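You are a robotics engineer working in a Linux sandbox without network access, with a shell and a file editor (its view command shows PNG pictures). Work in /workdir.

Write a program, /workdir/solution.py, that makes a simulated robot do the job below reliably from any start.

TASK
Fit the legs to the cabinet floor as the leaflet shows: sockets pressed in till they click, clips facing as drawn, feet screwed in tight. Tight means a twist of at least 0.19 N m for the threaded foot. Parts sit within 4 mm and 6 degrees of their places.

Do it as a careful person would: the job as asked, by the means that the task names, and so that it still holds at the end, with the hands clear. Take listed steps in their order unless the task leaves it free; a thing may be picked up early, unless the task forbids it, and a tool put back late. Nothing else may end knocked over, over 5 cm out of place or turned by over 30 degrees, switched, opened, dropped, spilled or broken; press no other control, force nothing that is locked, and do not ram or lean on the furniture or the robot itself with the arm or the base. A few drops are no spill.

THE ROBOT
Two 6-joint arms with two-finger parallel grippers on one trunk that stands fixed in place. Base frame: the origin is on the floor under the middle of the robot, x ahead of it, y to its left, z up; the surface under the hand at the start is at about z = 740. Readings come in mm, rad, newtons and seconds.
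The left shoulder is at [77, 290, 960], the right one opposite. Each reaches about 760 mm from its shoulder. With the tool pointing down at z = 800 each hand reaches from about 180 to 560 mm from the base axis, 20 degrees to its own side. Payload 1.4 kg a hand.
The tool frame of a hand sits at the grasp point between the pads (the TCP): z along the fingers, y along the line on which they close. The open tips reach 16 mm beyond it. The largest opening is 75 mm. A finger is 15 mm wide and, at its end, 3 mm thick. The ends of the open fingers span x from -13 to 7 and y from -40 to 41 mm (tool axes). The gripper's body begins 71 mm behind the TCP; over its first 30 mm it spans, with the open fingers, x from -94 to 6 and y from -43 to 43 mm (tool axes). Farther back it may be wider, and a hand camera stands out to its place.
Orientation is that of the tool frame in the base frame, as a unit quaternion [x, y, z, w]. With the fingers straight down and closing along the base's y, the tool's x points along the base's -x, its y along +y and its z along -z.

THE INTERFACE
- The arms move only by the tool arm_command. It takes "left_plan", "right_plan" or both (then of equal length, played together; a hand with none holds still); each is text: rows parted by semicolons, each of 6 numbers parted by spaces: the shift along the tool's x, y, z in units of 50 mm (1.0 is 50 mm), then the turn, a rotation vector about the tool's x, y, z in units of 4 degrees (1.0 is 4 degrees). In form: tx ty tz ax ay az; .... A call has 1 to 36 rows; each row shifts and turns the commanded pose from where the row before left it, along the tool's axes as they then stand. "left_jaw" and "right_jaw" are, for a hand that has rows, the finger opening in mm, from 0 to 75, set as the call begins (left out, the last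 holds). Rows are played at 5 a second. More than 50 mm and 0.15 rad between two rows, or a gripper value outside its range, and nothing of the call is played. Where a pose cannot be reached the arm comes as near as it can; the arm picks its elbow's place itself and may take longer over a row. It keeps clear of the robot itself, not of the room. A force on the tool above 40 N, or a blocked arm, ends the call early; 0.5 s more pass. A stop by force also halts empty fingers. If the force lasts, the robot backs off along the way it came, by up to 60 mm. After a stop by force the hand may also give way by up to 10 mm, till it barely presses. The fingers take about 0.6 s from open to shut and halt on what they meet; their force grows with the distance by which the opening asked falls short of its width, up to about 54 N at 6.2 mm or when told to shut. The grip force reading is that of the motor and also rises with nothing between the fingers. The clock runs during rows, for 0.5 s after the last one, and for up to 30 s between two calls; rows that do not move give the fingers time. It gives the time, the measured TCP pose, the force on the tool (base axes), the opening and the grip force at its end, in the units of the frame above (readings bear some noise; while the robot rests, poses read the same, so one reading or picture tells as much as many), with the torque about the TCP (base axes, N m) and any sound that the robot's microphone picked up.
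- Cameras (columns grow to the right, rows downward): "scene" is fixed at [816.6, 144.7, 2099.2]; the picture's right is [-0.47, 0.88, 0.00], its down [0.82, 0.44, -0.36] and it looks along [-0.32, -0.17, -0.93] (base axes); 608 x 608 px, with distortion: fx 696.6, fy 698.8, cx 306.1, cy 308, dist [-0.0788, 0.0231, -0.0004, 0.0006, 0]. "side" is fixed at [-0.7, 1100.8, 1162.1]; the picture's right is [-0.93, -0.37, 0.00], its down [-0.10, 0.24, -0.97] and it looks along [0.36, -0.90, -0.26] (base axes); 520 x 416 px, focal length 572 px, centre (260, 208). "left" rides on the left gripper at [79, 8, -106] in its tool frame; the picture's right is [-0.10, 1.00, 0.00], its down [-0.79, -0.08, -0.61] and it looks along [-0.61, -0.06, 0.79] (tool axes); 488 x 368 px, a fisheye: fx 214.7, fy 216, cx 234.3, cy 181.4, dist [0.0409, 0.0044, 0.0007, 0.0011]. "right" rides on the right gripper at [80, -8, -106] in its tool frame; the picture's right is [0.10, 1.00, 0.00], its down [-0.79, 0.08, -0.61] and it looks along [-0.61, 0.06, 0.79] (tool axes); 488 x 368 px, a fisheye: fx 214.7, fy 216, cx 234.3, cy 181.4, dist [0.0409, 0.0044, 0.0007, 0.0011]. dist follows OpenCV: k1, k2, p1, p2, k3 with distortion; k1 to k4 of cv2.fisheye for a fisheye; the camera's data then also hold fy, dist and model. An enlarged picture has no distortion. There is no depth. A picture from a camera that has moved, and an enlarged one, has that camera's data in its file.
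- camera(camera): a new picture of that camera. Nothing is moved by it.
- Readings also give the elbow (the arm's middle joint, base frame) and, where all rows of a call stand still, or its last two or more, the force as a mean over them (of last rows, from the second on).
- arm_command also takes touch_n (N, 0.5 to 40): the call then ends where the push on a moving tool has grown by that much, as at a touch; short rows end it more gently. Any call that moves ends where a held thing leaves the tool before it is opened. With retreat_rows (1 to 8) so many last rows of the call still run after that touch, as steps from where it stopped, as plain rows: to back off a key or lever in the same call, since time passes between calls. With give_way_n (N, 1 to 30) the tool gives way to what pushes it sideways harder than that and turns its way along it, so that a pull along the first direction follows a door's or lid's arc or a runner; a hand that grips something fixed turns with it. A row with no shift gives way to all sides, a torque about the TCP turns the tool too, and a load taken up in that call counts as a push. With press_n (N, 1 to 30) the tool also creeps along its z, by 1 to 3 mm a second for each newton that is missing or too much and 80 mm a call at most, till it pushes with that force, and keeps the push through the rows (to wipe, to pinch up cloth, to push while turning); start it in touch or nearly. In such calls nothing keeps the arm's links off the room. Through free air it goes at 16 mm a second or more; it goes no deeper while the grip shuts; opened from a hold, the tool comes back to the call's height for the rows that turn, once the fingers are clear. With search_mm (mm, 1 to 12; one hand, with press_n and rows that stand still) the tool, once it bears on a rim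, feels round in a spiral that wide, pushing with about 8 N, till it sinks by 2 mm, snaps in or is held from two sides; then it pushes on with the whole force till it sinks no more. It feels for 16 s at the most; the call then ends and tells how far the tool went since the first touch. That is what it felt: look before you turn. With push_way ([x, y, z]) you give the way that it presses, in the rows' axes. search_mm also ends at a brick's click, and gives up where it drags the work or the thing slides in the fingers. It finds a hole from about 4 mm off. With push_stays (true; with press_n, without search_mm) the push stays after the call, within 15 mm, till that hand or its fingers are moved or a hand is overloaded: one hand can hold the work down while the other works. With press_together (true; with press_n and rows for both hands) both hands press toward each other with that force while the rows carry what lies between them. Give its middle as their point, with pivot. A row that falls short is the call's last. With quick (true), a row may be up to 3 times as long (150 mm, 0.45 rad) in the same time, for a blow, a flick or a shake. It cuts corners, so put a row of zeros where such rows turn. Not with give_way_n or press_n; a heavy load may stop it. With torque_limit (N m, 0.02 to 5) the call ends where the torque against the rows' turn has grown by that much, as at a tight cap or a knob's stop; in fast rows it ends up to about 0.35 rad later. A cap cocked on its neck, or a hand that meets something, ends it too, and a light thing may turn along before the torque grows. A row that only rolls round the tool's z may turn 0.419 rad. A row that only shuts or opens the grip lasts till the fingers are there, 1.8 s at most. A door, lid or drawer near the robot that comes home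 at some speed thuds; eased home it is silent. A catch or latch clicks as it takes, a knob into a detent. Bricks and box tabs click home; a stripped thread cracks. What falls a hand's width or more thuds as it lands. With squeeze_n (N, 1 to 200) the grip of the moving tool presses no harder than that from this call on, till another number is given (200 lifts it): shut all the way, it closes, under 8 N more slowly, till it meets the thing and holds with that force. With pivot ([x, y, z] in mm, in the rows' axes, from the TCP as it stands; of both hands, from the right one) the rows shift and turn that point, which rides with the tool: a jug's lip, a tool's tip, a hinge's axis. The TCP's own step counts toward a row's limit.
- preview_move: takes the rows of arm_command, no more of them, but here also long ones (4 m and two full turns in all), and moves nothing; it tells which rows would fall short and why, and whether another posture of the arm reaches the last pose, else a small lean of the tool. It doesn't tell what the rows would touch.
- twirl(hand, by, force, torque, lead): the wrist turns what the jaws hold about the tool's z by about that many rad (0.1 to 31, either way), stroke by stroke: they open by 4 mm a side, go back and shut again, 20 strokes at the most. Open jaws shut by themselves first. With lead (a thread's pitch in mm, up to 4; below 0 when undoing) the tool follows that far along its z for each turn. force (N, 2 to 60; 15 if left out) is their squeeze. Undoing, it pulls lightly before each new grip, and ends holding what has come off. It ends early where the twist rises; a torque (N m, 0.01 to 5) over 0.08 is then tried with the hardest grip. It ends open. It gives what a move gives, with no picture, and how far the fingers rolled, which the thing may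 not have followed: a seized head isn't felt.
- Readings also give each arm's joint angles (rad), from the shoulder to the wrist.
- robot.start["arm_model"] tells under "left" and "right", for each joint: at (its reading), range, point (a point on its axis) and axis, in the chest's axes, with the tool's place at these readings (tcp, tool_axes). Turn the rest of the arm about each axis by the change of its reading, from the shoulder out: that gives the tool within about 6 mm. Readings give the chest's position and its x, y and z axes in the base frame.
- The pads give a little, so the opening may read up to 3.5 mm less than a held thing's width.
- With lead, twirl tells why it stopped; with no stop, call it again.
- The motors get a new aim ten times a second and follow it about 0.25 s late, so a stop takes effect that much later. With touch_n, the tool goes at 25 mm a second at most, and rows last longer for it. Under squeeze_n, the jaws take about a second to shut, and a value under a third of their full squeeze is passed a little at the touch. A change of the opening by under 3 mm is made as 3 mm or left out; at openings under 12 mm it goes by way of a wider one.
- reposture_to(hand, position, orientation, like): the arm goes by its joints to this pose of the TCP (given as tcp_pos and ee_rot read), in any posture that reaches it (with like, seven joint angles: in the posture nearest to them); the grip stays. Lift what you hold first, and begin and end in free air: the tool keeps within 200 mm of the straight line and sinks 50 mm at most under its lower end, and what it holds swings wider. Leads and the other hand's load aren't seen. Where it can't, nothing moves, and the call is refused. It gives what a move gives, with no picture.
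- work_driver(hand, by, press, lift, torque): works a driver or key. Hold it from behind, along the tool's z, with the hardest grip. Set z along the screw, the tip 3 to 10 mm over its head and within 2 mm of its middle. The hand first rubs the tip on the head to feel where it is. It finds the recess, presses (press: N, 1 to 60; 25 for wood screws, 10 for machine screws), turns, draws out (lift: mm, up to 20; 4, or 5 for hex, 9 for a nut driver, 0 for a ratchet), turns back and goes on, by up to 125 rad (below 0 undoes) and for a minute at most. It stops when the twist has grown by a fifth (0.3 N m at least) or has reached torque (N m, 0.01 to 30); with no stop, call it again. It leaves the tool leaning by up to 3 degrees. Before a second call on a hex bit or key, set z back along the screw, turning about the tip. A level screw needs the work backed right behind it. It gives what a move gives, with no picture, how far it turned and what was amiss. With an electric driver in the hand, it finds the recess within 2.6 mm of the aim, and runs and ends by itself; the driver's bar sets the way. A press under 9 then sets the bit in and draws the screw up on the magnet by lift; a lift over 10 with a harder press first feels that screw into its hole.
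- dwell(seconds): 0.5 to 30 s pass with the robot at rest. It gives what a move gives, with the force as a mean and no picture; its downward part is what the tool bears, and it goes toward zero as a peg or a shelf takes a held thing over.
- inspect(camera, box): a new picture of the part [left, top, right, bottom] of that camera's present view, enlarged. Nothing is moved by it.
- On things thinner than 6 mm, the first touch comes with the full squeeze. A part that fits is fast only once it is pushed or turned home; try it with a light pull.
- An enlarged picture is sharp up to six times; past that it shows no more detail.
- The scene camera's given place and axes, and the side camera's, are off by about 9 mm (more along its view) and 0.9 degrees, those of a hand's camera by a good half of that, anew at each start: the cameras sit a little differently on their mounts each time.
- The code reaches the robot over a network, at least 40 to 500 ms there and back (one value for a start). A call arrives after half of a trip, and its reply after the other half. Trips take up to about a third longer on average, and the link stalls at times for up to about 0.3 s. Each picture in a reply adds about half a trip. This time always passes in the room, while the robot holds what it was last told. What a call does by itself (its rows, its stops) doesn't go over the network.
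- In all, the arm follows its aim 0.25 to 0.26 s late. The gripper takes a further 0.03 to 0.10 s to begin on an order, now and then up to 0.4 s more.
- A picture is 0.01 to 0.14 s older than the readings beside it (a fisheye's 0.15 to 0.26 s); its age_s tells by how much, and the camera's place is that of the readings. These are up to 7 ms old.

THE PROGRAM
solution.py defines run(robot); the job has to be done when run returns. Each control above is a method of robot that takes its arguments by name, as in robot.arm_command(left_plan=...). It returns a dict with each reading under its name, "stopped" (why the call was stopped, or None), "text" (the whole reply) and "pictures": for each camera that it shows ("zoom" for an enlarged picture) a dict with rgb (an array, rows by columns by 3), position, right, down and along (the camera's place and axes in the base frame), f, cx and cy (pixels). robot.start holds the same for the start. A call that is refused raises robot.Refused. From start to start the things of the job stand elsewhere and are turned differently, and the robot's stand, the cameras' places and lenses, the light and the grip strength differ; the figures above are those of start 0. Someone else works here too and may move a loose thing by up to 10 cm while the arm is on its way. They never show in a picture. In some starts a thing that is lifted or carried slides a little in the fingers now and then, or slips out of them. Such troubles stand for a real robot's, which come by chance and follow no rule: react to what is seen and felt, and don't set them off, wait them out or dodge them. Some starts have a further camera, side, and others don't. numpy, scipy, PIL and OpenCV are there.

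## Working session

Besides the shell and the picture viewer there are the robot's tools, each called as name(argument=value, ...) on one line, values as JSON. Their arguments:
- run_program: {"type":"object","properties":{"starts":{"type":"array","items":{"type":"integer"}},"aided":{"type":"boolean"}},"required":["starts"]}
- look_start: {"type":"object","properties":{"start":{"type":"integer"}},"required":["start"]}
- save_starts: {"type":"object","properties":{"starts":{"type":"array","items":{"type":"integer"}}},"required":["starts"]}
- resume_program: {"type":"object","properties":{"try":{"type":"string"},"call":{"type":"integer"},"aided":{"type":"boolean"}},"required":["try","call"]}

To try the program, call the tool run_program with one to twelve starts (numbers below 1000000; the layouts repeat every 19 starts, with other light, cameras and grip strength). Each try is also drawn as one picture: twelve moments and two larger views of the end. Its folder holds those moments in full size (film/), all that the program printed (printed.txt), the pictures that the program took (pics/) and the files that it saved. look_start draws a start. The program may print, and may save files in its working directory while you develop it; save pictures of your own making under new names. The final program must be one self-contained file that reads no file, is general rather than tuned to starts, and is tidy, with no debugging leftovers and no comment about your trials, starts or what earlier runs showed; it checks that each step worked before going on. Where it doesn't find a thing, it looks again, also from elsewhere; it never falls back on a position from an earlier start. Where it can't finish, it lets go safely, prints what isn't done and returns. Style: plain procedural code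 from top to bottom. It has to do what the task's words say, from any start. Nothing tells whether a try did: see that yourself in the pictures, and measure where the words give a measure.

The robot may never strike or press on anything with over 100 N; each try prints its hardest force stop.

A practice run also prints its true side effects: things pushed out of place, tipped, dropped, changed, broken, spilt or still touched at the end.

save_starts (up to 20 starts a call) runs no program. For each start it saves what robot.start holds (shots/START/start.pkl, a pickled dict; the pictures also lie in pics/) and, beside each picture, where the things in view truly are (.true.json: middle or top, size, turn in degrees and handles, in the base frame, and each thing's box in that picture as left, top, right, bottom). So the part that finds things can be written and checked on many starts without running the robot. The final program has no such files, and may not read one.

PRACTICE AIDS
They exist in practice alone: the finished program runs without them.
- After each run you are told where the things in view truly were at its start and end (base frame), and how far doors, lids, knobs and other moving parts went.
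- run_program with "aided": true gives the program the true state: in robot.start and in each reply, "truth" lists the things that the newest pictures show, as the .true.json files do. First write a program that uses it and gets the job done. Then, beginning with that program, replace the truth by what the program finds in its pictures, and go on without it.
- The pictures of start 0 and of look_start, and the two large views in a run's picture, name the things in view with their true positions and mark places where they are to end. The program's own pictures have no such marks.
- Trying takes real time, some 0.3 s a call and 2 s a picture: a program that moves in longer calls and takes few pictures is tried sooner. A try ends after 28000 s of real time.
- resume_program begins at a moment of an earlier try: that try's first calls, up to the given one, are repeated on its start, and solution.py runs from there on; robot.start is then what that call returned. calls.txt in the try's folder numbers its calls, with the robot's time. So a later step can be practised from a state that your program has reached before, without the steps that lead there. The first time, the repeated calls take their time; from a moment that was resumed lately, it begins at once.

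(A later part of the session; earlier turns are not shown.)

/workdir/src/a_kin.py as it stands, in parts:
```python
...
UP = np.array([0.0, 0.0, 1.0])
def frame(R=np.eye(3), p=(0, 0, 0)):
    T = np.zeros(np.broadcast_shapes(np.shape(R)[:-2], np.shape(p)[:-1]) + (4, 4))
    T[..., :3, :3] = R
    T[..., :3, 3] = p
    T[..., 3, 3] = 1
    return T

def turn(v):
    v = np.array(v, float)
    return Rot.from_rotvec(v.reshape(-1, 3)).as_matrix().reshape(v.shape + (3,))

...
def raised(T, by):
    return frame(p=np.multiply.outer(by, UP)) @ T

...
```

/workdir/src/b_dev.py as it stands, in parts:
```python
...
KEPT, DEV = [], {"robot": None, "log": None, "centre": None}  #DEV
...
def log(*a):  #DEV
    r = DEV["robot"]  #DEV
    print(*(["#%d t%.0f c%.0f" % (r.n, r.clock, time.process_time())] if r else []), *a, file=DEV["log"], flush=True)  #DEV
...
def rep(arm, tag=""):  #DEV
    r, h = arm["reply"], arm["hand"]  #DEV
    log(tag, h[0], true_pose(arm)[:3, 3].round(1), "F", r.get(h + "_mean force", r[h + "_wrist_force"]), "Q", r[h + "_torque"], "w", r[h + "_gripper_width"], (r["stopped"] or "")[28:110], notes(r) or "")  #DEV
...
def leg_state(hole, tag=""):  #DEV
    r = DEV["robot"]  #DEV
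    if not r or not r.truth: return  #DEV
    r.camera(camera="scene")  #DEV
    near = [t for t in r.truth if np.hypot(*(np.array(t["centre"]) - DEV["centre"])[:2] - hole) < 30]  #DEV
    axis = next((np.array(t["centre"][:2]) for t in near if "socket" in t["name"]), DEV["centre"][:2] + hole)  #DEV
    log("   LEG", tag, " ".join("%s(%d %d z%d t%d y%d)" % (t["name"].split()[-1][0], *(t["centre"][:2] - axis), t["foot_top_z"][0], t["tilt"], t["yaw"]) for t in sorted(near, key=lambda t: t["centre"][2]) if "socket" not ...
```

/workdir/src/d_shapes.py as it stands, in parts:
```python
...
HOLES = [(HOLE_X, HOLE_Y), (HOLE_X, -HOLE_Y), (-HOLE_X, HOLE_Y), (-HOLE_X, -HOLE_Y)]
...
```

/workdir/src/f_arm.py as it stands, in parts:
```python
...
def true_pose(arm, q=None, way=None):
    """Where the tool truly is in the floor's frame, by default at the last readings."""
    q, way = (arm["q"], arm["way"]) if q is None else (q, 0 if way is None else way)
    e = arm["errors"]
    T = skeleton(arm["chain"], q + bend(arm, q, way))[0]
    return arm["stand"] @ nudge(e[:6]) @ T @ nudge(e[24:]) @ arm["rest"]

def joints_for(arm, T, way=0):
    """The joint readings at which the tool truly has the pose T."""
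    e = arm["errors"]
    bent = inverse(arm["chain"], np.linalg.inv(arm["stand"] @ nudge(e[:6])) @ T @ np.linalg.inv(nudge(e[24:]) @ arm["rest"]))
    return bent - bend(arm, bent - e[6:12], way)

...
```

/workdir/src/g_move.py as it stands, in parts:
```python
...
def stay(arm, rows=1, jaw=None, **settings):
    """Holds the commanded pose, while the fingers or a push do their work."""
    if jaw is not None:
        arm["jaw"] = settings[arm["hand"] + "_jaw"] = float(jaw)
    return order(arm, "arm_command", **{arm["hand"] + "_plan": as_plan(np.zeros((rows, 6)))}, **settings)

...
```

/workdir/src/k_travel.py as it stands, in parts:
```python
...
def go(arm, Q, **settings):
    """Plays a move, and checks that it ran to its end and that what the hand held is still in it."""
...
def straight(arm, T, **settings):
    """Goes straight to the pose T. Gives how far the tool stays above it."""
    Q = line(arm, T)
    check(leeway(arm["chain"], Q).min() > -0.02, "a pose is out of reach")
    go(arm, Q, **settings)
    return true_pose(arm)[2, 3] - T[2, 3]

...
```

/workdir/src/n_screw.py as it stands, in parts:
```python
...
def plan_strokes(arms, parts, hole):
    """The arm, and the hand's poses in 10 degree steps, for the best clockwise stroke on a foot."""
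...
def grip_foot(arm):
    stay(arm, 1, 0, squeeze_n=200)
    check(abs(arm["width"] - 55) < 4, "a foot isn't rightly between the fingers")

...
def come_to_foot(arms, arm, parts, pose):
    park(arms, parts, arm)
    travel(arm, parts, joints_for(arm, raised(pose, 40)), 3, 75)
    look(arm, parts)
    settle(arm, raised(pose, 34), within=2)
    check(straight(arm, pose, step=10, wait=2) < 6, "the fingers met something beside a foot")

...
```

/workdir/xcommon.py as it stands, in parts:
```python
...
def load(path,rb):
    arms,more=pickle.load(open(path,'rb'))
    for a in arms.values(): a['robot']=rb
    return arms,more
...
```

```bash
cd /workdir; for s in 47 49 53 58 60 61 65 69 73; do echo $s $(grep -m1 "done 20" runs/041_start$s/log.txt); grep "LEG tight" runs/041_start$s/log.txt | grep "c(" | cut -d' ' -f6-; done; grep -h -A14 " SPIN " runs/041_start{47,49,61}/log.txt | grep -E "SPIN|LEG" | head -24; cat build.py
```

```text
47 #857 t1652 c51 CHECKPOINT 857 done 20
 LEG tight c(3 13 z796 t14 y167) t(0 0 z774 t0 y-136) f(0 0 z849 t0 y-133)
 LEG tight c(-2 14 z796 t14 y-173) t(-1 0 z774 t0 y-135) f(-1 0 z849 t0 y-26)
 LEG tight c(4 12 z800 t1 y163) c(-5 11 z814 t1 y-159) t(0 0 z774 t0 y81) f(0 0 z849 t0 y-46)
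49 #885 t1711 c51 CHECKPOINT 885 done 20
 LEG tight c(13 3 z796 t14 y100) t(0 0 z774 t0 y-22) f(0 0 z849 t0 y6)
 LEG tight c(-2 14 z796 t16 y-174) t(-1 0 z774 t0 y137) f(-1 0 z849 t0 y152)
 LEG tight c(2 12 z800 t0 y169) c(-12 7 z809 t16 y-119) t(0 0 z774 t0 y-29) f(0 0 z849 t0 y-110)
53 #1004 t2081 c109 CHECKPOINT 1004 done 20
 LEG tight c(14 4 z796 t15 y107) t(0 0 z774 t0 y11) f(0 0 z849 t0 y85)
 LEG tight c(-11 8 z795 t15 y-123) t(0 0 z774 t0 y149) f(0 0 z849 t0 y138)
 LEG tight c(6 12 z800 t0 y155) c(-10 10 z810 t16 y-135) t(0 0 z774 t0 y87) f(0 0 z849 t0 y-163)
58 #905 t1748 c58 CHECKPOINT 905 done 20
 LEG tight c(14 -1 z796 t15 y86) t(0 0 z774 t1 y-77) f(0 -1 z849 t1 y77)
 LEG tight c(-14 1 z796 t13 y-90) t(0 0 z774 t0 y145) f(0 0 z849 t0 y115)
 LEG tight c(1 13 z800 t0 y177) c(-13 5 z810 t13 y-108) t(0 1 z774 t0 y107) f(0 1 z849 t0 y93)
60 #1098 t2054 c110 CHECKPOINT 1098 done 20
 LEG tight c(12 8 z796 t16 y122) t(0 0 z774 t0 y141) f(0 0 z849 t0 y94)
 LEG tight c(8 11 z800 t0 y143) c(-8 12 z810 t14 y-146) t(0 0 z774 t0 y69) f(0 0 z849 t0 y176)
 LEG tight c(-14 4 z796 t13 y-106) t(0 0 z774 t0 y135) f(0 0 z849 t0 y34)
61 #989 t1898 c64 CHECKPOINT 989 done 20
 LEG tight c(10 11 z796 t16 y140) t(1 0 z774 t0 y73) f(1 0 z849 t0 y91)
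 LEG tight c(6 12 z800 t0 y154) c(-10 11 z810 t15 y-135) t(0 1 z774 t0 y-72) f(0 1 z849 t0 y173)
 LEG tight c(-10 11 z796 t16 y-136) t(0 1 z774 t0 y135) f(0 1 z849 t0 y-145)
65 #794 t1523 c49 CHECKPOINT 794 done 20
 LEG tight c(14 -1 z796 t16 y86) t(1 0 z774 t0 y105) f(1 0 z849 t0 y89)
 LEG tight c(0 12 z800 t0 y179) c(-14 4 z810 t15 y-106) t(-1 0 z774 t0 y101) f(-1 0 z849 t0 y18)
 LEG tight c(-13 7 z796 t14 y-115) t(0 1 z774 t0 y119) f(0 1 z849 t0 y-140)
69 #1128 t2249 c85 CHECKPOINT 1128 done 20
 LEG tight c(13 6 z796 t15 y113) t(0 0 z774 t0 y115) f(0 0 z849 t0 y17)
 LEG tight c(5 12 z800 t1 y157) c(-11 10 z810 t14 y-131) t(0 0 z774 t1 y90) f(0 0 z849 t1 y175)
 LEG tight c(-13 6 z796 t15 y-111) t(0 0 z774 t0 y117) f(1 0 z849 t0 y-90)
73 #1072 t2038 c53 CHECKPOINT 1072 done 20
 LEG tight c(13 5 z796 t15 y110) t(0 0 z774 t0 y83) f(0 0 z849 t0 y11)
 LEG tight c(1 12 z800 t0 y174) c(-9 9 z814 t0 y-138) t(-1 0 z774 t0 y94) f(0 0 z849 t0 y91)
 LEG tight c(-8 11 z796 t15 y-144) t(0 0 z774 t0 y128) f(0 0 z849 t0 y138)
#868 t1673 c54 SPIN (-85.0, -160.0) right 17 -82
#878 t1697 c54    LEG spun c(-6 13 z796 t14 y-160) t(-1 0 z774 t0 y-56) f(-1 0 z849 t0 y54)
#884 t1703 c55    LEG seen c(-6 13 z796 t14 y-160) t(-1 0 z774 t0 y-56) f(-1 0 z849 t0 y54)
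#896 t1733 c53 SPIN (-85.0, -160.0) right 17 -84
#907 t1761 c53    LEG spun c(-11 9 z796 t15 y-136) t(-1 0 z774 t0 y-143) f(-1 0 z849 t0 y-129)
#913 t1768 c54    LEG seen c(-11 9 z796 t15 y-136) t(-1 0 z774 t0 y-143) f(-1 0 z849 t0 y-129)
#991 t1946 c66 SPIN (85.0, 160.0) left 15 -80
#1001 t1970 c67    LEG spun c(9 10 z796 t14 y137) t(0 0 z774 t0 y58) f(0 0 z849 t0 y86)
#1007 t1980 c68    LEG seen c(9 10 z796 t14 y137) t(0 0 z774 t0 y58) f(0 0 z849 t0 y86)
#1137 t2236 c107 SPIN (85.0, 160.0) left 15 -42
#1149 t2260 c107    LEG spun c(6 12 z796 t14 y156) t(0 0 z774 t0 y99) f(0 0 z849 t0 y127)
#1155 t2269 c108    LEG seen c(6 12 z796 t14 y156) t(0 0 z774 t0 y99) f(0 0 z849 t0 y127)
#1155 t2269 c109 SPIN (85.0, 160.0) left 15 -24
#1165 t2289 c109    LEG spun c(1 15 z796 t14 y176) t(0 1 z774 t0 y118) f(0 1 z849 t0 y147)
#1171 t2297 c110    LEG seen c(1 15 z796 t14 y176) t(0 1 z774 t0 y118) f(0 1 z849 t0 y147)
#1000 t1919 c69 SPIN (-85.0, 160.0) left 17 -45
#1011 t1945 c69    LEG spun c(6 12 z800 t0 y154) c(-12 6 z810 t14 y-112) t(0 1 z774 t0 y-32) f(0 1 z849 t0 y-148)
#1020 t1960 c71    LEG seen c(6 12 z800 t0 y154) c(-12 6 z810 t14 y-112) t(0 1 z774 t0 y-32) f(0 1 z849 t0 y-148)
#1482 t2836 c145 SPIN (85.0, 160.0) left 17 -39
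#1492 t2854 c146    LEG spun c(7 12 z796 t14 y146) t(-1 1 z774 t0 y112) f(0 1 z849 t0 y130)
#1498 t2862 c146    LEG seen c(7 12 z796 t14 y146) t(-1 1 z774 t0 y112) f(0 1 z849 t0 y130)
import sys,glob
# build.py exp.py  -> dev solution with experiment ; build.py -> dev solution ; build.py final -> stripped
arg=sys.argv[1] if len(sys.argv)>1 else ''
fs=sorted(glob.glob('/workdir/src/[a-w]_*.py'))+([arg] if arg.endswith('.py') else sorted(glob.glob('/workdir/src/[x-z]_*.py')))
if arg.endswith('.py'): fs.insert(-1,'/workdir/xcommon.py')
s=''.join(open(f).read() for f in fs if not(arg=='final' and '_dev' in f))
if arg=='final': s=''.join(l for l in s.splitlines(True) if '#DEV' not in l)
compile(s,'solution.py','exec')
open('/workdir/solution.py','w').write(s);print(len(s.splitlines()),'lines')
```

```bash
cd /workdir; cp -r src src_old_ctx11
cat > exp.py <<'E'
def true_yaw(hole):
    r=DEV['robot'];r.camera(camera='scene')
    near=[t for t in r.truth if 'clip' in t['name'] and np.hypot(*(np.array(t['centre'])-DEV['centre'])[:2]-hole)<30]
    t=max(near,key=lambda t:t['centre'][2]);return np.radians(t['yaw']-90),t['tilt']
def swung(hole,way,shift,by,z=800):
    m=frame(p=[*hole,z])
    return frame(p=shift*way)@m@frame(turn(np.radians(by)*np.cross(UP,way)))@np.linalg.inv(m)
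def work(arms,parts,done=None):
    for hole in (HOLES[2],HOLES[3],HOLES[0]):
        arm,poses=plan_strokes(arms,parts,hole);pose=poses[len(poses)//2]
        come_to_foot(arms,arm,parts,pose)
        for lean,shift,force in ((4,1,0),(4,1,2),(2.5,1,2),(6,1,2),(4,3,0),(4,1,4),(6,1,0),(0,2,3)):
            a,tilt=true_yaw(hole);way=-np.array([np.cos(a),np.sin(a),0])
            if tilt<6:
                grip_foot(arm);go(arm,[joints_for(arm,swung(hole,-way,0,4,785)@pose)],step=5,wait=2);go(arm,[joints_for(arm,pose)],step=5,wait=2);stay(arm,2,75)
            log('TRY',hole,arm['hand'],lean,shift,force,'way',way,'closing %.2f'%abs(way@pose[:3,1]))
            leg_state(hole,'before')
            grip_foot(arm)
            push=force*way;tw=np.cross([0,0,-0.1],push)
            go(arm,[joints_for(arm,swung(hole,way,shift,lean)@pose)],step=4,wait=2,push=push,twist=tw);rep(arm,'lean');leg_state(hole,'lean')
            go(arm,[joints_for(arm,swung(hole,way,shift,0)@pose)],step=3,wait=2,push=push,twist=tw);rep(arm,'back');leg_state(hole,'back')
            if force: go(arm,[arm['goal']],wait=2);leg_state(hole,'eased')
            stay(arm,3,75);leg_state(hole,'open')
            go(arm,[joints_for(arm,raised(pose,8)),joints_for(arm,pose)],step=8,wait=2)
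        straight(arm,raised(true_pose(arm),40),step=20,wait=2)
E
echo '{"until":99,"tmax":4200,"vary":0,"resume":"/workdir/runs/041_start49/ck885.pkl","start":49}' > dev.json; python3 build.py; sed -n 883,888p runs/041_start49/calls.txt | cut -c1-150
```

```text
1956 lines
883 1709.8 s arm_command
884 1711.4 s arm_command
885 1711.6 s camera
886 1711.8 s inspect
887 1716.0 s arm_command
888 1716.1 s inspect
```

resume_program(try="041_start49", call=885, aided=true)

```text
start 49: the program ran to its end; ended at 2044 s after 290 calls; force stops 0; side effects: none; picture: runs/042_start49/film.png
truly, at the start (base frame, mm): leg tube middle [390.0, 419.0, 804.0], turned -97.0 degrees; leg tube middle [478.0, -217.0, 804.0], turned -90.0 degrees; leg tube middle [479.0, 307.0, 804.0], turned 141.0 degrees; leg tube middle [544.0, -217.0, 804.0], turned -90.0 degrees; kickboard clip middle [331.0, 466.0, 759.0], turned 173.0 degrees; kickboard clip middle [302.0, -315.0, 759.0], turned -92.0 degrees; kickboard clip middle [485.0, 470.0, 759.0], turned 70.0 degrees; kickboard clip middle [367.0, -311.0, 759.0], turned -7.0 degrees; leg socket middle [315.0, 317.0, 772.0], turned -90.0 degrees; threaded foot middle [560.0, 472.0, 774.0], turned 86.0 degrees; leg socket middle [315.0, -227.0, 772.0], turned -90.0 degrees; threaded foot middle [472.0, -300.0, 774.0], turned -90.0 degrees; leg socket middle [400.0, 317.0, 772.0], turned -90.0 degrees; threaded foot middle [555.0, 390.0, 774.0], turned -90.0 degrees; leg socket middle [400.0, -227.0, 772.0], turned -90.0 degrees; threaded foot middle [555.0, -300.0, 774.0], turned -90.0 degrees
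truly, at the end (base frame, mm): leg tube middle [520.0, 204.0, 827.0], turned -23.0 degrees; leg tube middle [521.0, -116.0, 826.0], turned 51.0 degrees; leg tube middle [351.0, 204.0, 826.0], turned -29.0 degrees; leg tube middle [351.0, -116.0, 826.0], turned 138.0 degrees; kickboard clip middle [534.0, 205.0, 809.0], turned 94.0 degrees; kickboard clip middle [339.0, 211.0, 823.0], turned -118.0 degrees; kickboard clip middle [354.0, 216.0, 807.0], turned 170.0 degrees; kickboard clip middle [350.0, -102.0, 809.0], turned -177.0 degrees; leg socket middle [521.0, 204.0, 780.0], turned 172.0 degrees; threaded foot middle [351.0, 204.0, 871.0], turned -110.0 degrees; leg socket middle [521.0, -116.0, 779.0], turned 16.0 degrees; threaded foot middle [521.0, -116.0, 871.0], turned 51.0 degrees; leg socket middle [351.0, 204.0, 779.0], turned -175.0 degrees; threaded foot middle [520.0, 204.0, 871.0], turned 5.0 degrees; leg socket middle [351.0, -116.0, 779.0], turned -160.0 degrees; threaded foot middle [351.0, -116.0, 871.0], turned 152.0 degrees
```

```bash
cd /workdir; grep -E "TRY|LEG| lean | back |Trace|Error" runs/042_start49/log.txt | sed -E 's/^#[0-9]+ t[0-9]+ c[0-9]+ +//; s/ z(774|849)//g' | cut -c1-130 | awk 'NR<=80'
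```

```text
TRY (-85.0, 160.0) left 4 1 0 way [ 0.87 -0.48 -0.  ] closing 0.75
LEG before c(2 12 z800 t0 y169) c(-12 7 z809 t16 y-119) t(0 0 t0 y-29) f(0 0 t0 y-110)
lean l [-79.9 156.2 886.6] F [-5.57, 2.1, -0.84] Q [-0.07, -0.02, -0.04] w 54.7  
LEG lean c(3 12 z800 t1 y171) c(-10 5 z812 t13 y-119) t(2 -1 t4 y-29) f(5 -3 z848 t4 y-110)
back l [-84.5 159.4 886.8] F [5.03, -2.24, -0.38] Q [0.07, 0.02, 0.02] w 54.7  
LEG back c(3 12 z800 t0 y170) c(-12 6 z810 t16 y-119) t(1 0 z775 t0 y-29) f(1 0 z850 t0 y-110)
LEG open c(3 12 z800 t0 y170) c(-12 7 z809 t16 y-118) t(0 0 t0 y-29) f(0 0 t0 y-110)
TRY (-85.0, 160.0) left 4 1 2 way [ 0.88 -0.47 -0.  ] closing 0.74
LEG before c(3 12 z800 t0 y170) c(-12 7 z809 t16 y-118) t(0 0 t0 y-29) f(0 0 t0 y-110)
lean l [-79.  155.1 887.5] F [-7.87, 2.9, -1.33] Q [0.0, 0.12, -0.04] w 54.7  
LEG lean c(3 12 z800 t1 y171) c(-10 5 z812 t13 y-118) t(3 -2 t4 y-29) f(5 -3 z848 t4 y-110)
back l [-84.2 157.9 886.9] F [3.84, -1.52, -0.03] Q [0.11, 0.18, 0.05] w 54.7  
LEG back c(3 12 z800 t0 y171) c(-11 6 z810 t15 y-118) t(1 -1 t0 y-29) f(1 -1 t0 y-110)
LEG eased c(3 12 z800 t0 y171) c(-12 6 z809 t16 y-118) t(0 -1 t0 y-29) f(0 -1 t0 y-110)
LEG open c(3 12 z800 t0 y171) c(-12 6 z809 t16 y-118) t(1 -1 t0 y-29) f(1 -1 t0 y-110)
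TRY (-85.0, 160.0) left 2.5 1 2 way [ 0.88 -0.47 -0.  ] closing 0.74
LEG before c(3 12 z800 t0 y171) c(-12 6 z809 t16 y-118) t(1 -1 t0 y-29) f(1 -1 t0 y-110)
lean l [-81.3 156.6 886.5] F [-7.58, 2.94, -1.38] Q [0.02, 0.1, -0.06] w 54.7  
LEG lean c(3 12 z800 t1 y171) c(-10 6 z811 t14 y-118) t(2 -1 t2 y-29) f(4 -1 z848 t2 y-110)
back l [-84.4 158.3 886.1] F [3.37, -1.1, -0.39] Q [0.16, 0.21, 0.1] w 54.7  
LEG back c(3 12 z800 t0 y171) c(-11 6 z810 t16 y-118) t(1 -1 t0 y-29) f(1 -1 t0 y-110)
LEG eased c(3 12 z800 t0 y171) c(-11 6 z810 t16 y-117) t(1 0 t0 y-29) f(1 0 t0 y-110)
LEG open c(3 12 z800 t0 y171) c(-12 6 z809 t16 y-118) t(1 0 t0 y-29) f(1 0 t0 y-110)
TRY (-85.0, 160.0) left 6 1 2 way [ 0.88 -0.47 -0.  ] closing 0.74
LEG before c(3 12 z800 t0 y171) c(-12 6 z809 t16 y-118) t(1 0 t0 y-29) f(1 0 t0 y-110)
lean l [-76.1 153.7 888.2] F [-7.89, 3.25, -0.66] Q [-0.05, -0.05, -0.03] w 54.7  
LEG lean c(4 12 z799 t2 y172) c(-9 5 z814 t11 y-118) t(4 -2 t6 y-29) f(8 -4 z847 t6 y-110)
back l [-84.1 158.4 887.4] F [3.46, -1.51, 0.35] Q [0.1, 0.2, 0.0] w 54.7  
LEG back c(4 12 z800 t0 y172) c(-11 6 z810 t16 y-117) t(1 -1 t0 y-29) f(1 -1 t0 y-110)
LEG eased c(3 12 z800 t0 y171) c(-11 6 z809 t16 y-117) t(1 -1 t0 y-29) f(1 -1 t0 y-110)
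LEG open c(3 12 z800 t0 y171) c(-11 6 z809 t16 y-118) t(1 -1 t0 y-29) f(1 -1 t0 y-110)
TRY (-85.0, 160.0) left 4 3 0 way [ 0.88 -0.47 -0.  ] closing 0.74
LEG before c(3 12 z800 t0 y171) c(-11 6 z809 t16 y-118) t(1 -1 t0 y-29) f(1 -1 t0 y-110)
lean l [-80.3 156.4 887.6] F [-5.43, 2.29, -1.12] Q [-0.08, -0.02, -0.02] w 54.7  
LEG lean c(3 12 z799 t3 y171) c(-10 5 z812 t13 y-117) t(3 -1 t4 y-29) f(6 -2 z848 t4 y-110)
back l [-84.7 158.3 886.4] F [4.83, -2.27, -0.01] Q [0.07, 0.05, 0.04] w 54.7  
LEG back c(3 12 z800 t0 y171) c(-11 6 z810 t15 y-118) t(1 -1 t0 y-29) f(1 -1 t0 y-110)
LEG open c(3 12 z800 t0 y171) c(-11 6 z810 t16 y-118) t(1 -1 t0 y-29) f(1 -1 t0 y-110)
TRY (-85.0, 160.0) left 4 1 4 way [ 0.88 -0.47 -0.  ] closing 0.74
LEG before c(3 12 z800 t0 y171) c(-11 6 z810 t16 y-118) t(1 -1 t0 y-29) f(1 -1 t0 y-110)
lean l [-78.5 155.2 886.1] F [-9.18, 4.16, -1.73] Q [0.07, 0.26, -0.05] w 54.7  
LEG lean c(3 12 z799 t2 y171) c(-9 5 z812 t12 y-118) t(3 -1 t4 y-29) f(6 -2 z848 t4 y-110)
back l [-82.9 158.1 886. ] F [2.24, -0.97, -0.83] Q [0.23, 0.37, 0.03] w 54.7  
LEG back c(4 12 z800 t0 y171) c(-11 6 z810 t15 y-117) t(2 -1 t1 y-29) f(3 0 t1 y-110)
LEG eased c(4 12 z800 t0 y171) c(-11 6 z810 t16 y-117) t(1 -1 z775 t1 y-29) f(2 0 z850 t1 y-110)
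LEG open c(3 12 z800 t0 y171) c(-12 6 z810 t15 y-118) t(1 -1 t0 y-29) f(1 -1 t0 y-110)
TRY (-85.0, 160.0) left 6 1 0 way [ 0.88 -0.47 -0.  ] closing 0.74
LEG before c(3 12 z800 t0 y171) c(-12 6 z810 t15 y-118) t(1 -1 t0 y-29) f(1 -1 t0 y-110)
lean l [-77.3 155.4 887.9] F [-5.58, 2.57, -0.95] Q [-0.09, -0.12, -0.04] w 54.7  
LEG lean c(4 12 z799 t2 y172) c(-9 5 z813 t11 y-118) t(4 -2 t5 y-29) f(8 -4 z847 t5 y-110)
back l [-85.2 159.6 887.2] F [4.7, -2.16, 0.36] Q [0.06, 0.05, 0.05] w 54.7  
LEG back c(3 12 z800 t0 y169) c(-12 6 z810 t16 y-118) t(0 0 t0 y-29) f(0 0 t0 y-110)
LEG open c(3 12 z800 t0 y169) c(-12 6 z810 t16 y-118) t(0 0 t0 y-29) f(0 0 t0 y-110)
TRY (-85.0, 160.0) left 0 2 3 way [ 0.88 -0.47 -0.  ] closing 0.74
LEG before c(3 12 z800 t0 y169) c(-12 6 z810 t16 y-118) t(0 0 t0 y-29) f(0 0 t0 y-110)
lean l [-82.2 157.5 886.6] F [-7.34, 2.83, -1.03] Q [0.1, 0.16, -0.05] w 54.7  
LEG lean c(3 12 z800 t0 y170) c(-11 6 z810 t15 y-118) t(1 -1 t1 y-29) f(2 -1 t0 y-110)
back l [-82.1 157.5 886.7] F [-7.19, 3.44, -1.07] Q [0.13, 0.19, -0.03] w 54.7  
LEG back c(3 12 z800 t0 y170) c(-11 6 z810 t15 y-118) t(1 -1 t1 y-29) f(2 -1 t1 y-110)
LEG eased c(3 12 z800 t0 y170) c(-11 6 z810 t15 y-118) t(1 -1 t1 y-29) f(2 -1 t1 y-110)
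LEG open c(3 12 z800 t0 y170) c(-11 6 z810 t16 y-118) t(1 -1 t0 y-29) f(1 -1 t0 y-110)
TRY (-85.0, -160.0) right 4 1 0 way [ 0.1  -0.99 -0.  ] closing 0.59
LEG before c(-2 14 z796 t16 y-174) t(-1 0 t0 y137) f(-1 0 t0 y152)
lean r [ -84.3 -167.4  888.4] F [4.39, 3.58, 0.77] Q [-0.11, 0.01, -0.06] w 55.0  
LEG lean c(-2 12 z798 t13 y-174) t(0 -3 z773 t3 y137) f(0 -5 z847 t4 y152)
back r [ -85.  -161.5  888.1] F [-4.66, -3.96, -1.2] Q [0.08, 0.04, 0.02] w 55.0  
LEG back c(-1 13 z796 t15 y-174) t(0 -1 t1 y137) f(0 -1 t1 y151)
LEG open c(-1 14 z796 t16 y-175) t(0 0 t0 y137) f(0 0 t0 y151)
TRY (-85.0, -160.0) right 4 1 2 way [ 0.09 -1.   -0.  ] closing 0.57
LEG before c(-1 14 z796 t16 y-175) t(0 0 t0 y137) f(0 0 t0 y151)
lean r [ -84.5 -169.3  888.5] F [4.38, 5.48, 0.48] Q [0.06, 0.01, -0.07] w 55.0  
LEG lean c(-2 12 z798 t13 y-174) t(0 -3 z773 t4 y138) f(0 -6 z847 t3 y152)
back r [ -84.6 -164.4  888.4] F [-5.06, -2.15, -1.19] Q [0.25, 0.02, 0.02] w 55.0  
LEG back c(-1 12 z796 t15 y-175) t(0 -1 t1 y137) f(1 -2 t1 y151)
LEG eased c(-1 13 z796 t15 y-175) t(0 -1 t0 y137) f(1 -1 t0 y151)
LEG open c(-1 13 z796 t16 y-175) t(0 -1 t0 y137) f(0 -1 t0 y151)
TRY (-85.0, -160.0) right 2.5 1 2 way [ 0.09 -1.   -0.  ] closing 0.57
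LEG before c(-1 13 z796 t16 y-175) t(0 -1 t0 y137) f(0 -1 t0 y151)
lean r [ -82.9 -166.6  889.2] F [3.99, 5.27, 1.2] Q [0.07, 0.01, -0.07] w 55.0  
LEG lean c(-1 13 z797 t14 y-175) t(1 -1 t3 y138) f(1 -3 z848 t3 y152)
```

```bash
cd /workdir; grep -E "TRY|LEG (lean|open)" runs/042_start49/log.txt | sed -E 's/^#[0-9]+ t[0-9]+ c[0-9]+ +//; s/ z(774|849)//g; s/ y-?[0-9]+\)/)/g; s/way.*//' | paste - - - | tail -16 | cut -c1-170
```

```text
TRY (-85.0, -160.0) right 4 1 0 	LEG lean c(-2 12 z798 t13) t(0 -3 z773 t3) f(0 -5 z847 t4)	LEG open c(-1 14 z796 t16) t(0 0 t0) f(0 0 t0)
TRY (-85.0, -160.0) right 4 1 2 	LEG lean c(-2 12 z798 t13) t(0 -3 z773 t4) f(0 -6 z847 t3)	LEG open c(-1 13 z796 t16) t(0 -1 t0) f(0 -1 t0)
TRY (-85.0, -160.0) right 2.5 1 2 	LEG lean c(-1 13 z797 t14) t(1 -1 t3) f(1 -3 z848 t3)	LEG open c(-1 14 z796 t16) t(0 0 t0) f(0 0 t0)
TRY (-85.0, -160.0) right 6 1 2 	LEG lean c(-1 12 z799 t11) t(0 -4 z773 t6) f(1 -8 z846 t6)	LEG open c(-1 14 z796 t16) t(0 0 t0) f(0 0 t0)
TRY (-85.0, -160.0) right 4 3 0 	LEG lean c(-1 13 z798 t13) t(0 -2 z773 t4) f(0 -6 z847 t4)	LEG open c(-1 14 z796 t16) t(0 0 t0) f(0 0 t0)
TRY (-85.0, -160.0) right 4 1 4 	LEG lean c(-1 12 z798 t13) t(0 -3 z773 t4) f(0 -6 z847 t4)	LEG open c(-1 14 z796 t16) t(0 0 t0) f(0 0 t0)
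TRY (-85.0, -160.0) right 6 1 0 	LEG lean c(-1 12 z799 t12) t(0 -3 z773 t5) f(1 -8 z846 t5)	LEG open c(-1 14 z796 t16) t(0 1 t0) f(0 1 t0)
TRY (-85.0, -160.0) right 0 2 3 	LEG lean c(0 13 z796 t15) t(0 -1 t0) f(0 -1 t0)	LEG open c(0 13 z796 t16) t(0 0 t0) f(0 -1 t0)
TRY (85.0, 160.0) left 4 1 0 	LEG lean c(13 3 z798 t11) t(-2 1 t4) f(-5 2 z848 t4)	LEG open c(14 2 z796 t14) t(1 0 t0) f(1 0 t0)
TRY (85.0, 160.0) left 4 1 2 	LEG lean c(12 2 z797 t12) t(-2 0 t4) f(-5 1 z848 t4)	LEG open c(13 2 z797 t14) t(0 0 t0) f(0 0 t0)
TRY (85.0, 160.0) left 2.5 1 2 	LEG lean c(13 2 z797 t13) t(-2 1 t3) f(-4 2 z848 t3)	LEG open c(14 1 z796 t14) t(0 0 t0) f(0 0 t0)
TRY (85.0, 160.0) left 6 1 2 	LEG lean c(12 2 z799 t10) t(-4 1 z773 t6) f(-9 1 z847 t6)	LEG open c(13 1 z796 t14) t(-1 0 t0) f(-1 0 t0)
TRY (85.0, 160.0) left 4 3 0 	LEG lean c(12 1 z798 t12) t(-3 0 t4) f(-6 1 z847 t4)	LEG open c(14 1 z796 t15) t(0 0 t0) f(0 0 t0)
TRY (85.0, 160.0) left 4 1 4 	LEG lean c(12 1 z798 t12) t(-3 0 t4) f(-6 1 z848 t4)	LEG open c(13 1 z796 t15) t(-1 0 t0) f(-1 0 t0)
TRY (85.0, 160.0) left 6 1 0 	LEG lean c(11 1 z799 t11) t(-4 0 z773 t6) f(-8 1 z847 t6)	LEG open c(14 1 z796 t15) t(0 0 t0) f(0 0 t0)
TRY (85.0, 160.0) left 0 2 3 	LEG lean c(13 1 z796 t15) t(-1 0 t0) f(-1 1 t0)	LEG open c(13 1 z796 t15) t(-1 0 t0) f(-1 0 t0)
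```

```bash
cd /workdir; ls -l --time-style=full-iso runs/042_start49 | awk '{print $7,$9}' | head; ls -l --time-style=full-iso solution.py | awk '{print $7}'; tail -1 runs/042_start49/log.txt
```

```text
 
00:00:00.000000000 calls.txt
13:58:13.766958526 film
00:00:00.000000000 film.png
13:57:38.559083014 log.txt
13:57:36.158201937 pics
13:04:30.471136099 printed.txt
13:04:30.182049876 solution.py
13:57:38.554957239 views
13:03:50.232410307
#1175 t2044 c5 END
```

```bash
cd /workdir; ls runs | tail -22 | tr '\n' ' '; for r in 036 037; do echo == $r; grep -E "LEG|TRY|push|drag" runs/${r}_start40/log.txt | sed -E 's/^#[0-9]+ t[0-9]+ c[0-9]+ +//; s/ z(774|849)//g; s/ y-?[0-9]+\)/)/g' | cut -c1-110 | head -48; done
```

```text
034_start51 034_start53 034_start54 035_start47 036_start40 037_start40 038_start40 039_start40 040_start53 041_start47 041_start49 041_start53 041_start58 041_start60 041_start61 041_start64 041_start65 041_start69 041_start73 041_start74 041_start75 042_start49 == 036
LEG pushed c(-1 11 z800 t0) t(-1 -1 t0)
LEG opened c(-1 11 z800 t1) t(-1 -1 t0)
LEG pushed c(0 11 z800 t1) t(0 -1 t1)
LEG opened c(-1 13 z797 t13) t(0 -1 t0)
LEG pushed c(0 13 z797 t13) t(0 -1 t0)
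LEG backed c(0 13 z797 t13) t(0 -1 t0)
LEG opened c(0 13 z797 t14) t(0 -1 t0)
LEG pushed c(0 12 z796 t14) t(0 -1 t1)
LEG opened c(1 14 z796 t13) t(0 -1 t0)
LEG pushed c(0 12 z797 t10) t(0 -1 t0)
LEG risen c(0 13 z796 t16) t(0 -1 t0)
LEG end c(0 13 z796 t16) t(0 -1 t0)
LEG pushed c(1 12 z800 t2) t(1 0 t0)
LEG opened c(1 14 z796 t14) t(0 0 t0)
LEG pushed c(1 13 z797 t13) t(1 -1 t0)
LEG opened c(1 13 z796 t15) t(0 -1 t0)
LEG pushed c(1 13 z797 t13) t(0 -1 t0)
LEG backed c(1 13 z797 t14) t(0 -1 t0)
LEG opened c(1 13 z796 t15) t(0 -1 t0)
LEG pushed c(1 13 z798 t14) t(0 -1 t1)
LEG opened c(0 13 z796 t14) t(0 -1 t0)
LEG pushed c(2 13 z797 t14) t(1 0 t1)
LEG risen c(1 14 z797 t12) t(0 -1 t0)
LEG end c(1 14 z797 t12) t(0 -1 t0)
LEG pushed c(1 12 z800 t1) c(-10 0 z814 t2) t(2 0 t2)
LEG opened c(1 12 z800 t0) c(-14 0 z810 t14) t(0 0 t0)
LEG pushed c(1 13 z799 t3) c(-12 0 z812 t13) t(2 0 z773 t3)
LEG opened c(1 12 z800 t0) c(-14 -1 z809 t15) t(0 0 t0)
LEG pushed c(1 13 z800 t0) c(-12 1 z811 t12) t(2 1 t3)
LEG backed c(1 13 z800 t2) c(-12 1 z811 t12) t(1 1 t2)
LEG opened c(1 13 z800 t0) c(-14 0 z810 t14) t(0 0 t0)
LEG pushed c(1 13 z799 t2) c(-12 0 z811 t14) t(2 0 t1)
LEG opened c(1 13 z800 t0) c(-14 -1 z810 t13) t(0 0 t0)
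LEG pushed c(1 12 z800 t0) c(-12 -1 z811 t13) t(1 0 t1)
LEG risen c(1 12 z800 t0) c(-14 -1 z810 t14) t(1 0 t0)
LEG end c(1 12 z800 t0) c(-14 -1 z810 t14) t(1 0 t0)
LEG pushed c(-12 1 z800 t2) t(1 1 t1)
LEG opened c(-14 0 z796 t13) t(0 0 t0)
LEG pushed c(-13 1 z797 t12) t(0 1 t0)
LEG opened c(-13 1 z796 t12) t(0 0 t0)
LEG pushed c(-13 1 z798 t9) t(0 0 t0)
LEG backed c(-13 1 z797 t10) t(0 1 t0)
LEG opened c(-13 1 z796 t14) t(0 0 t0)
LEG pushed c(-13 2 z797 t11) t(1 0 t0)
LEG opened c(-13 2 z797 t10) t(0 0 t0)
LEG pushed c(-13 2 z797 t9) t(0 0 t0)
LEG risen c(-13 2 z798 t9) t(0 0 t0)
LEG end c(-13 2 z798 t9) t(0 0 t0)
== 037
LEG down c(-1 15 z800 t0) t(-1 0 t0)
push 10 l [ 83.1 161.8 813.2] F [-0.9, 0.28, 11.95] Q [0.18, 0.07, -0.05] w 39.6  
LEG push c(-1 15 z800 t0) t(-1 0 t0)
push 20 l [ 81.6 162.6 810.4] F [-0.01, -0.31, 21.83] Q [0.12, 0.1, -0.06] w 39.6  
LEG push c(-1 15 z800 t0) t(-1 0 t0)
push 33 l [ 82.7 161.7 814.4] F [-0.97, -0.18, 28.81] Q [0.17, 0.03, 0.0] w 39.6 : the arm was blocked; the co
LEG push c(-1 15 z800 t0) t(-1 0 t0)
LEG relieved c(-1 15 z800 t0) t(-1 0 t0)
LEG opened c(-1 15 z799 t4) t(-1 0 t0)
```

```bash
cd /workdir; python3 - <<'E'
import json,glob
f=sorted(glob.glob('shots/*/pics/*scene.true.json'))[0]
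d=json.load(open(f));d=d if isinstance(d,list) else d.get('things',d)
print([t for t in d if 'clip' in t['name']][0])
E
cat sv.py; cat src/c_fit.py | sed -n 1,131p
```

```text
{'name': 'kickboard clip', 'centre': [291.0, 235.0, 759.0], 'size': [44.0, 46.0, 14.0], 'yaw': 98.0, 'tilt': 0, 'foot_top_z': [752.0, 766.0], 'box': [468, 344, 494, 372]}
# sv.py run cols scale n n n ... [ckN] : montage of kept views (with parts of checkpoint N, else with last fit)
from dev import *
import sys
run,cols,k=sys.argv[1],int(sys.argv[2]),float(sys.argv[3]);ns=[a for a in sys.argv[4:] if a.isdigit()];ck=[a[2:] for a in sys.argv[4:] if a.startswith('ck')]
ims=[]
for n in ns:
    v=load_view(run,n)
    if 'raw' in sys.argv: v.pop('fit',0);v.pop('hidden',0)
    im=draw_parts(v,load_ck(run,ck[0])[1],k) if ck else draw_fit(v,k,0.8)
    cv2.putText(im,n,(4,16),0,0.6,(0,255,255),2);ims.append(im)
tile(ims,cols)

BLUE, GREY, ORANGE, DARK = range(4)

def layers(view):
    """Images in which the floor, the board, a clip and a black part stand above what lies round them."""
    if "layers" not in view:
        v = np.log(cv2.GaussianBlur(view["rgb"].astype(np.float32), (0, 0), 0.6) + 60)
        view["layers"] = np.dstack([v[..., 2], v[..., 1], v[..., 0] - 0.7 * v[..., 1] - 0.3 * v[..., 2], 1.2 * v[..., 2] - 2.2 * v[..., 0]])
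    return view["layers"]

def in_sight(view, uv, margin=3):
    h, w = view["rgb"].shape[:2]
    ok = (uv[..., 0] > margin) & (uv[..., 0] < w - 1 - margin) & (uv[..., 1] > margin) & (uv[..., 1] < h - 1 - margin)
    if view["model"] == "fisheye":
        ok &= np.linalg.norm((uv - view["c"]) / view["f"], axis=-1) < 1.13
    if "hidden" in view:
        ij = np.clip(np.round(uv), 0, [w - 1, h - 1]).astype(int)
        ok &= view["hidden"][ij[..., 1], ij[..., 0]] == 0
    return ok

def hull_order(V, eye):
    """Indices of a convex piece's corners that form its outline as seen from eye."""
    d = V - eye
    z = unit(unit(d).mean(0))
    x = unit(np.cross(z, np.eye(3)[np.abs(z).argmin()]))
    flat = np.stack([d @ x, d @ np.cross(z, x)], 1) / np.maximum(d @ z, 1e-3)[:, None]
    return cv2.convexHull((1000 * flat).astype(np.float32), returnPoints=False)[:, 0]

def sight_planes(V, eye):
    """Outline corners of a convex piece, and the outward normals of the planes from eye through its outline."""
    ring = V[hull_order(V, eye)]
    n = unit(np.cross(ring - eye, np.roll(ring, -1, 0) - eye))
    return ring, n * -np.sign(n @ (V.mean(0) - eye))[:, None]

def outline(pieces, eye, layer, step=1.5):
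    """Edge points of the silhouette of several convex pieces: places, outward ways, layers."""
    cones = [sight_planes(V, eye) for V in pieces]
    points, ways = [], []
    for i, (ring, n) in enumerate(cones):
        side = np.roll(ring, -1, 0) - ring
        seen = np.linalg.norm(np.cross(side, unit(ring - eye)), axis=1) + 1e-9
        ends = np.cumsum(seen)
        at = np.arange(step / 2, ends[-1], step)
        k = np.searchsorted(ends, at)
        P = ring[k] + side[k] * (1 - (ends[k] - at) / seen[k])[:, None]
        free = np.ones(len(P), bool)
        for j, (_, m) in enumerate(cones):
            if j != i:
                free &= ((P + 0.6 * n[k] - eye) @ m.T).max(1) > 0
        points.append(P[free])
        ways.append(n[k][free])
    P = np.vstack(points)
    return P, np.vstack(ways), np.full(len(P), layer)

def paint(view, pieces, T=np.eye(4), grow=0):
    """Mask of the pixels that convex pieces cover."""
    mask = np.zeros(view["rgb"].shape[:2], np.uint8)
    for V in pieces:
        V = moved(T, V)
        if view["model"] != "fisheye" and ((V - view["T"][:3, 3]) @ view["T"][:3, 2]).max() < 5:
            continue
        ring = V[hull_order(V, view["T"][:3, 3])]
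        t = np.arange(12 if len(ring) < 12 else 3)[None, :, None] / (12 if len(ring) < 12 else 3)
        P = ring[:, None] + t * (np.roll(ring, -1, 0) - ring)[:, None]
        uv = np.clip(project(view, P.reshape(-1, 3)), -8000, 8000)
        cv2.fillPoly(mask, [np.round(8 * uv).astype(np.int32)], 1, shift=3)
    return cv2.dilate(mask, cv2.getStructuringElement(cv2.MORPH_ELLIPSE, (2 * grow + 1,) * 2)) if grow else mask

def edge_pixels(view, P, way):
    """Pixels of edge points, the edges' normals in the picture, and pixels along these per mm of the points."""
    uv = project(view, P)
    G = np.stack([project(view, P + e) - uv for e in 0.01 * np.eye(3)], 2) / 0.01
    t = np.einsum("nij,nj->ni", G, np.cross(way, P - view["T"][:3, 3]))
    n = unit(np.stack([t[:, 1], -t[:, 0]], 1))
    n *= np.sign(np.einsum("ni,nij,nj->n", n, G, way))[:, None]
    return uv, n, np.einsum("ni,nij->nj", n, G)

def find_drops(image, layer, uv, n, reach, least):
    """Along each normal, the offset and height of the best step down within reach."""
    steps = np.arange(-reach - 1.5, reach + 1.51, 0.5)
    t = np.stack([n[:, 1], -n[:, 0]], 1)
    at = uv[:, None] + steps[None, :, None] * n[:, None]
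    rows = np.arange(len(uv))
    line = sum(sample(image, at + k * t[:, None])[rows, :, layer] for k in (-1, 0, 1)) / 3
    drop = line[:, :-4] - line[:, 4:]
    a, b, c = drop[:, :-2], drop[:, 1:-1], drop[:, 2:]
    merit = np.where((b >= a) & (b > c) & (b > least), np.abs(b) ** 0.7, 0) / (1 + (steps[3:-3] / reach) ** 2)
    i = merit.argmax(1)
    sign = np.where(layer == DARK, -1, 1)[:, None]
    near = sign * np.exp(2 * sign * line[rows[:, None], i[:, None] + np.arange(7)])
    slope = np.maximum(near[:, :-1] - near[:, 1:], 0) ** 2 + 1e-12
    offset = steps[i + 3] + slope @ np.linspace(-1.25, 1.25, 6) / slope.sum(1)
    return offset, np.where(merit[rows, i] > 0, b[rows, i], 0)

def fit_edges(views, edges_of, place, doubt, reaches, x=None, blur=0.0):
    """Fits the pose place(x) of a shape to the pictures, with x drawn toward 0 by its doubt.

    edges_of(eye) gives the shape's edges in its own frame; reaches are the search widths in pixels of each round;
    blur is how many pixels the whole outline may seem swollen or shrunk.
    Gives x, the number of edge points matched, the number in sight, and the information matrix of x.
    """
    doubt = np.asarray(doubt, float)
    x = np.append(np.zeros(len(doubt)) if x is None else x, 0.0)
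    prior = np.diag(np.append(1 / doubt ** 2, 1))
    for reach in reaches:
        T = place(x[:-1])
        slopes = [(place(x[:-1] + e) - T) / e.sum() for e in np.diag(1e-3 * doubt)]
        found = []
        for view in views:
            P, way, layer = edges_of(moved(np.linalg.inv(T), view["T"][:3, 3]))
            uv, n, G = edge_pixels(view, moved(T, P), way @ T[:3, :3].T)
            ok = in_sight(view, uv)
            if ok.any():
                uv = uv + blur * x[-1] * n
                offset, height = find_drops(layers(view), layer[ok], uv[ok], n[ok], reach, 0.06)
                J = np.stack([np.sum(G[ok] * moved(S, P[ok]), 1) for S in slopes], 1)
                found.append(np.column_stack([offset, height, J, np.full(len(J), blur)]))
                view["fit"] = (uv[ok], n[ok], offset, height)  #DEV
        if not found:
            return x[:-1], 0, 0, prior[:-1, :-1]
        found = np.vstack(found)
        offset, height, J = found[:, 0], found[:, 1], found[:, 2:]
        scale = max(0.45 * reach, 0.9)
        d = np.zeros(len(x))
        for s in (2 * scale, 1.4 * scale, scale, scale):
            w = np.minimum(height / 0.2, 1) * np.maximum(0, 1 - ((offset - J @ d) / s) ** 2) ** 2 / scale ** 2
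            H = J.T @ (J * w[:, None]) + prior
            d = np.linalg.solve(H, J.T @ (w * offset) - prior @ x)
        x = x + d
    DEV["swell"] = blur * x[-1]  #DEV
    return x[:-1], int(np.sum((height > 0) & (np.abs(offset - J @ d) < scale))), len(offset), H[:-1, :-1]
```

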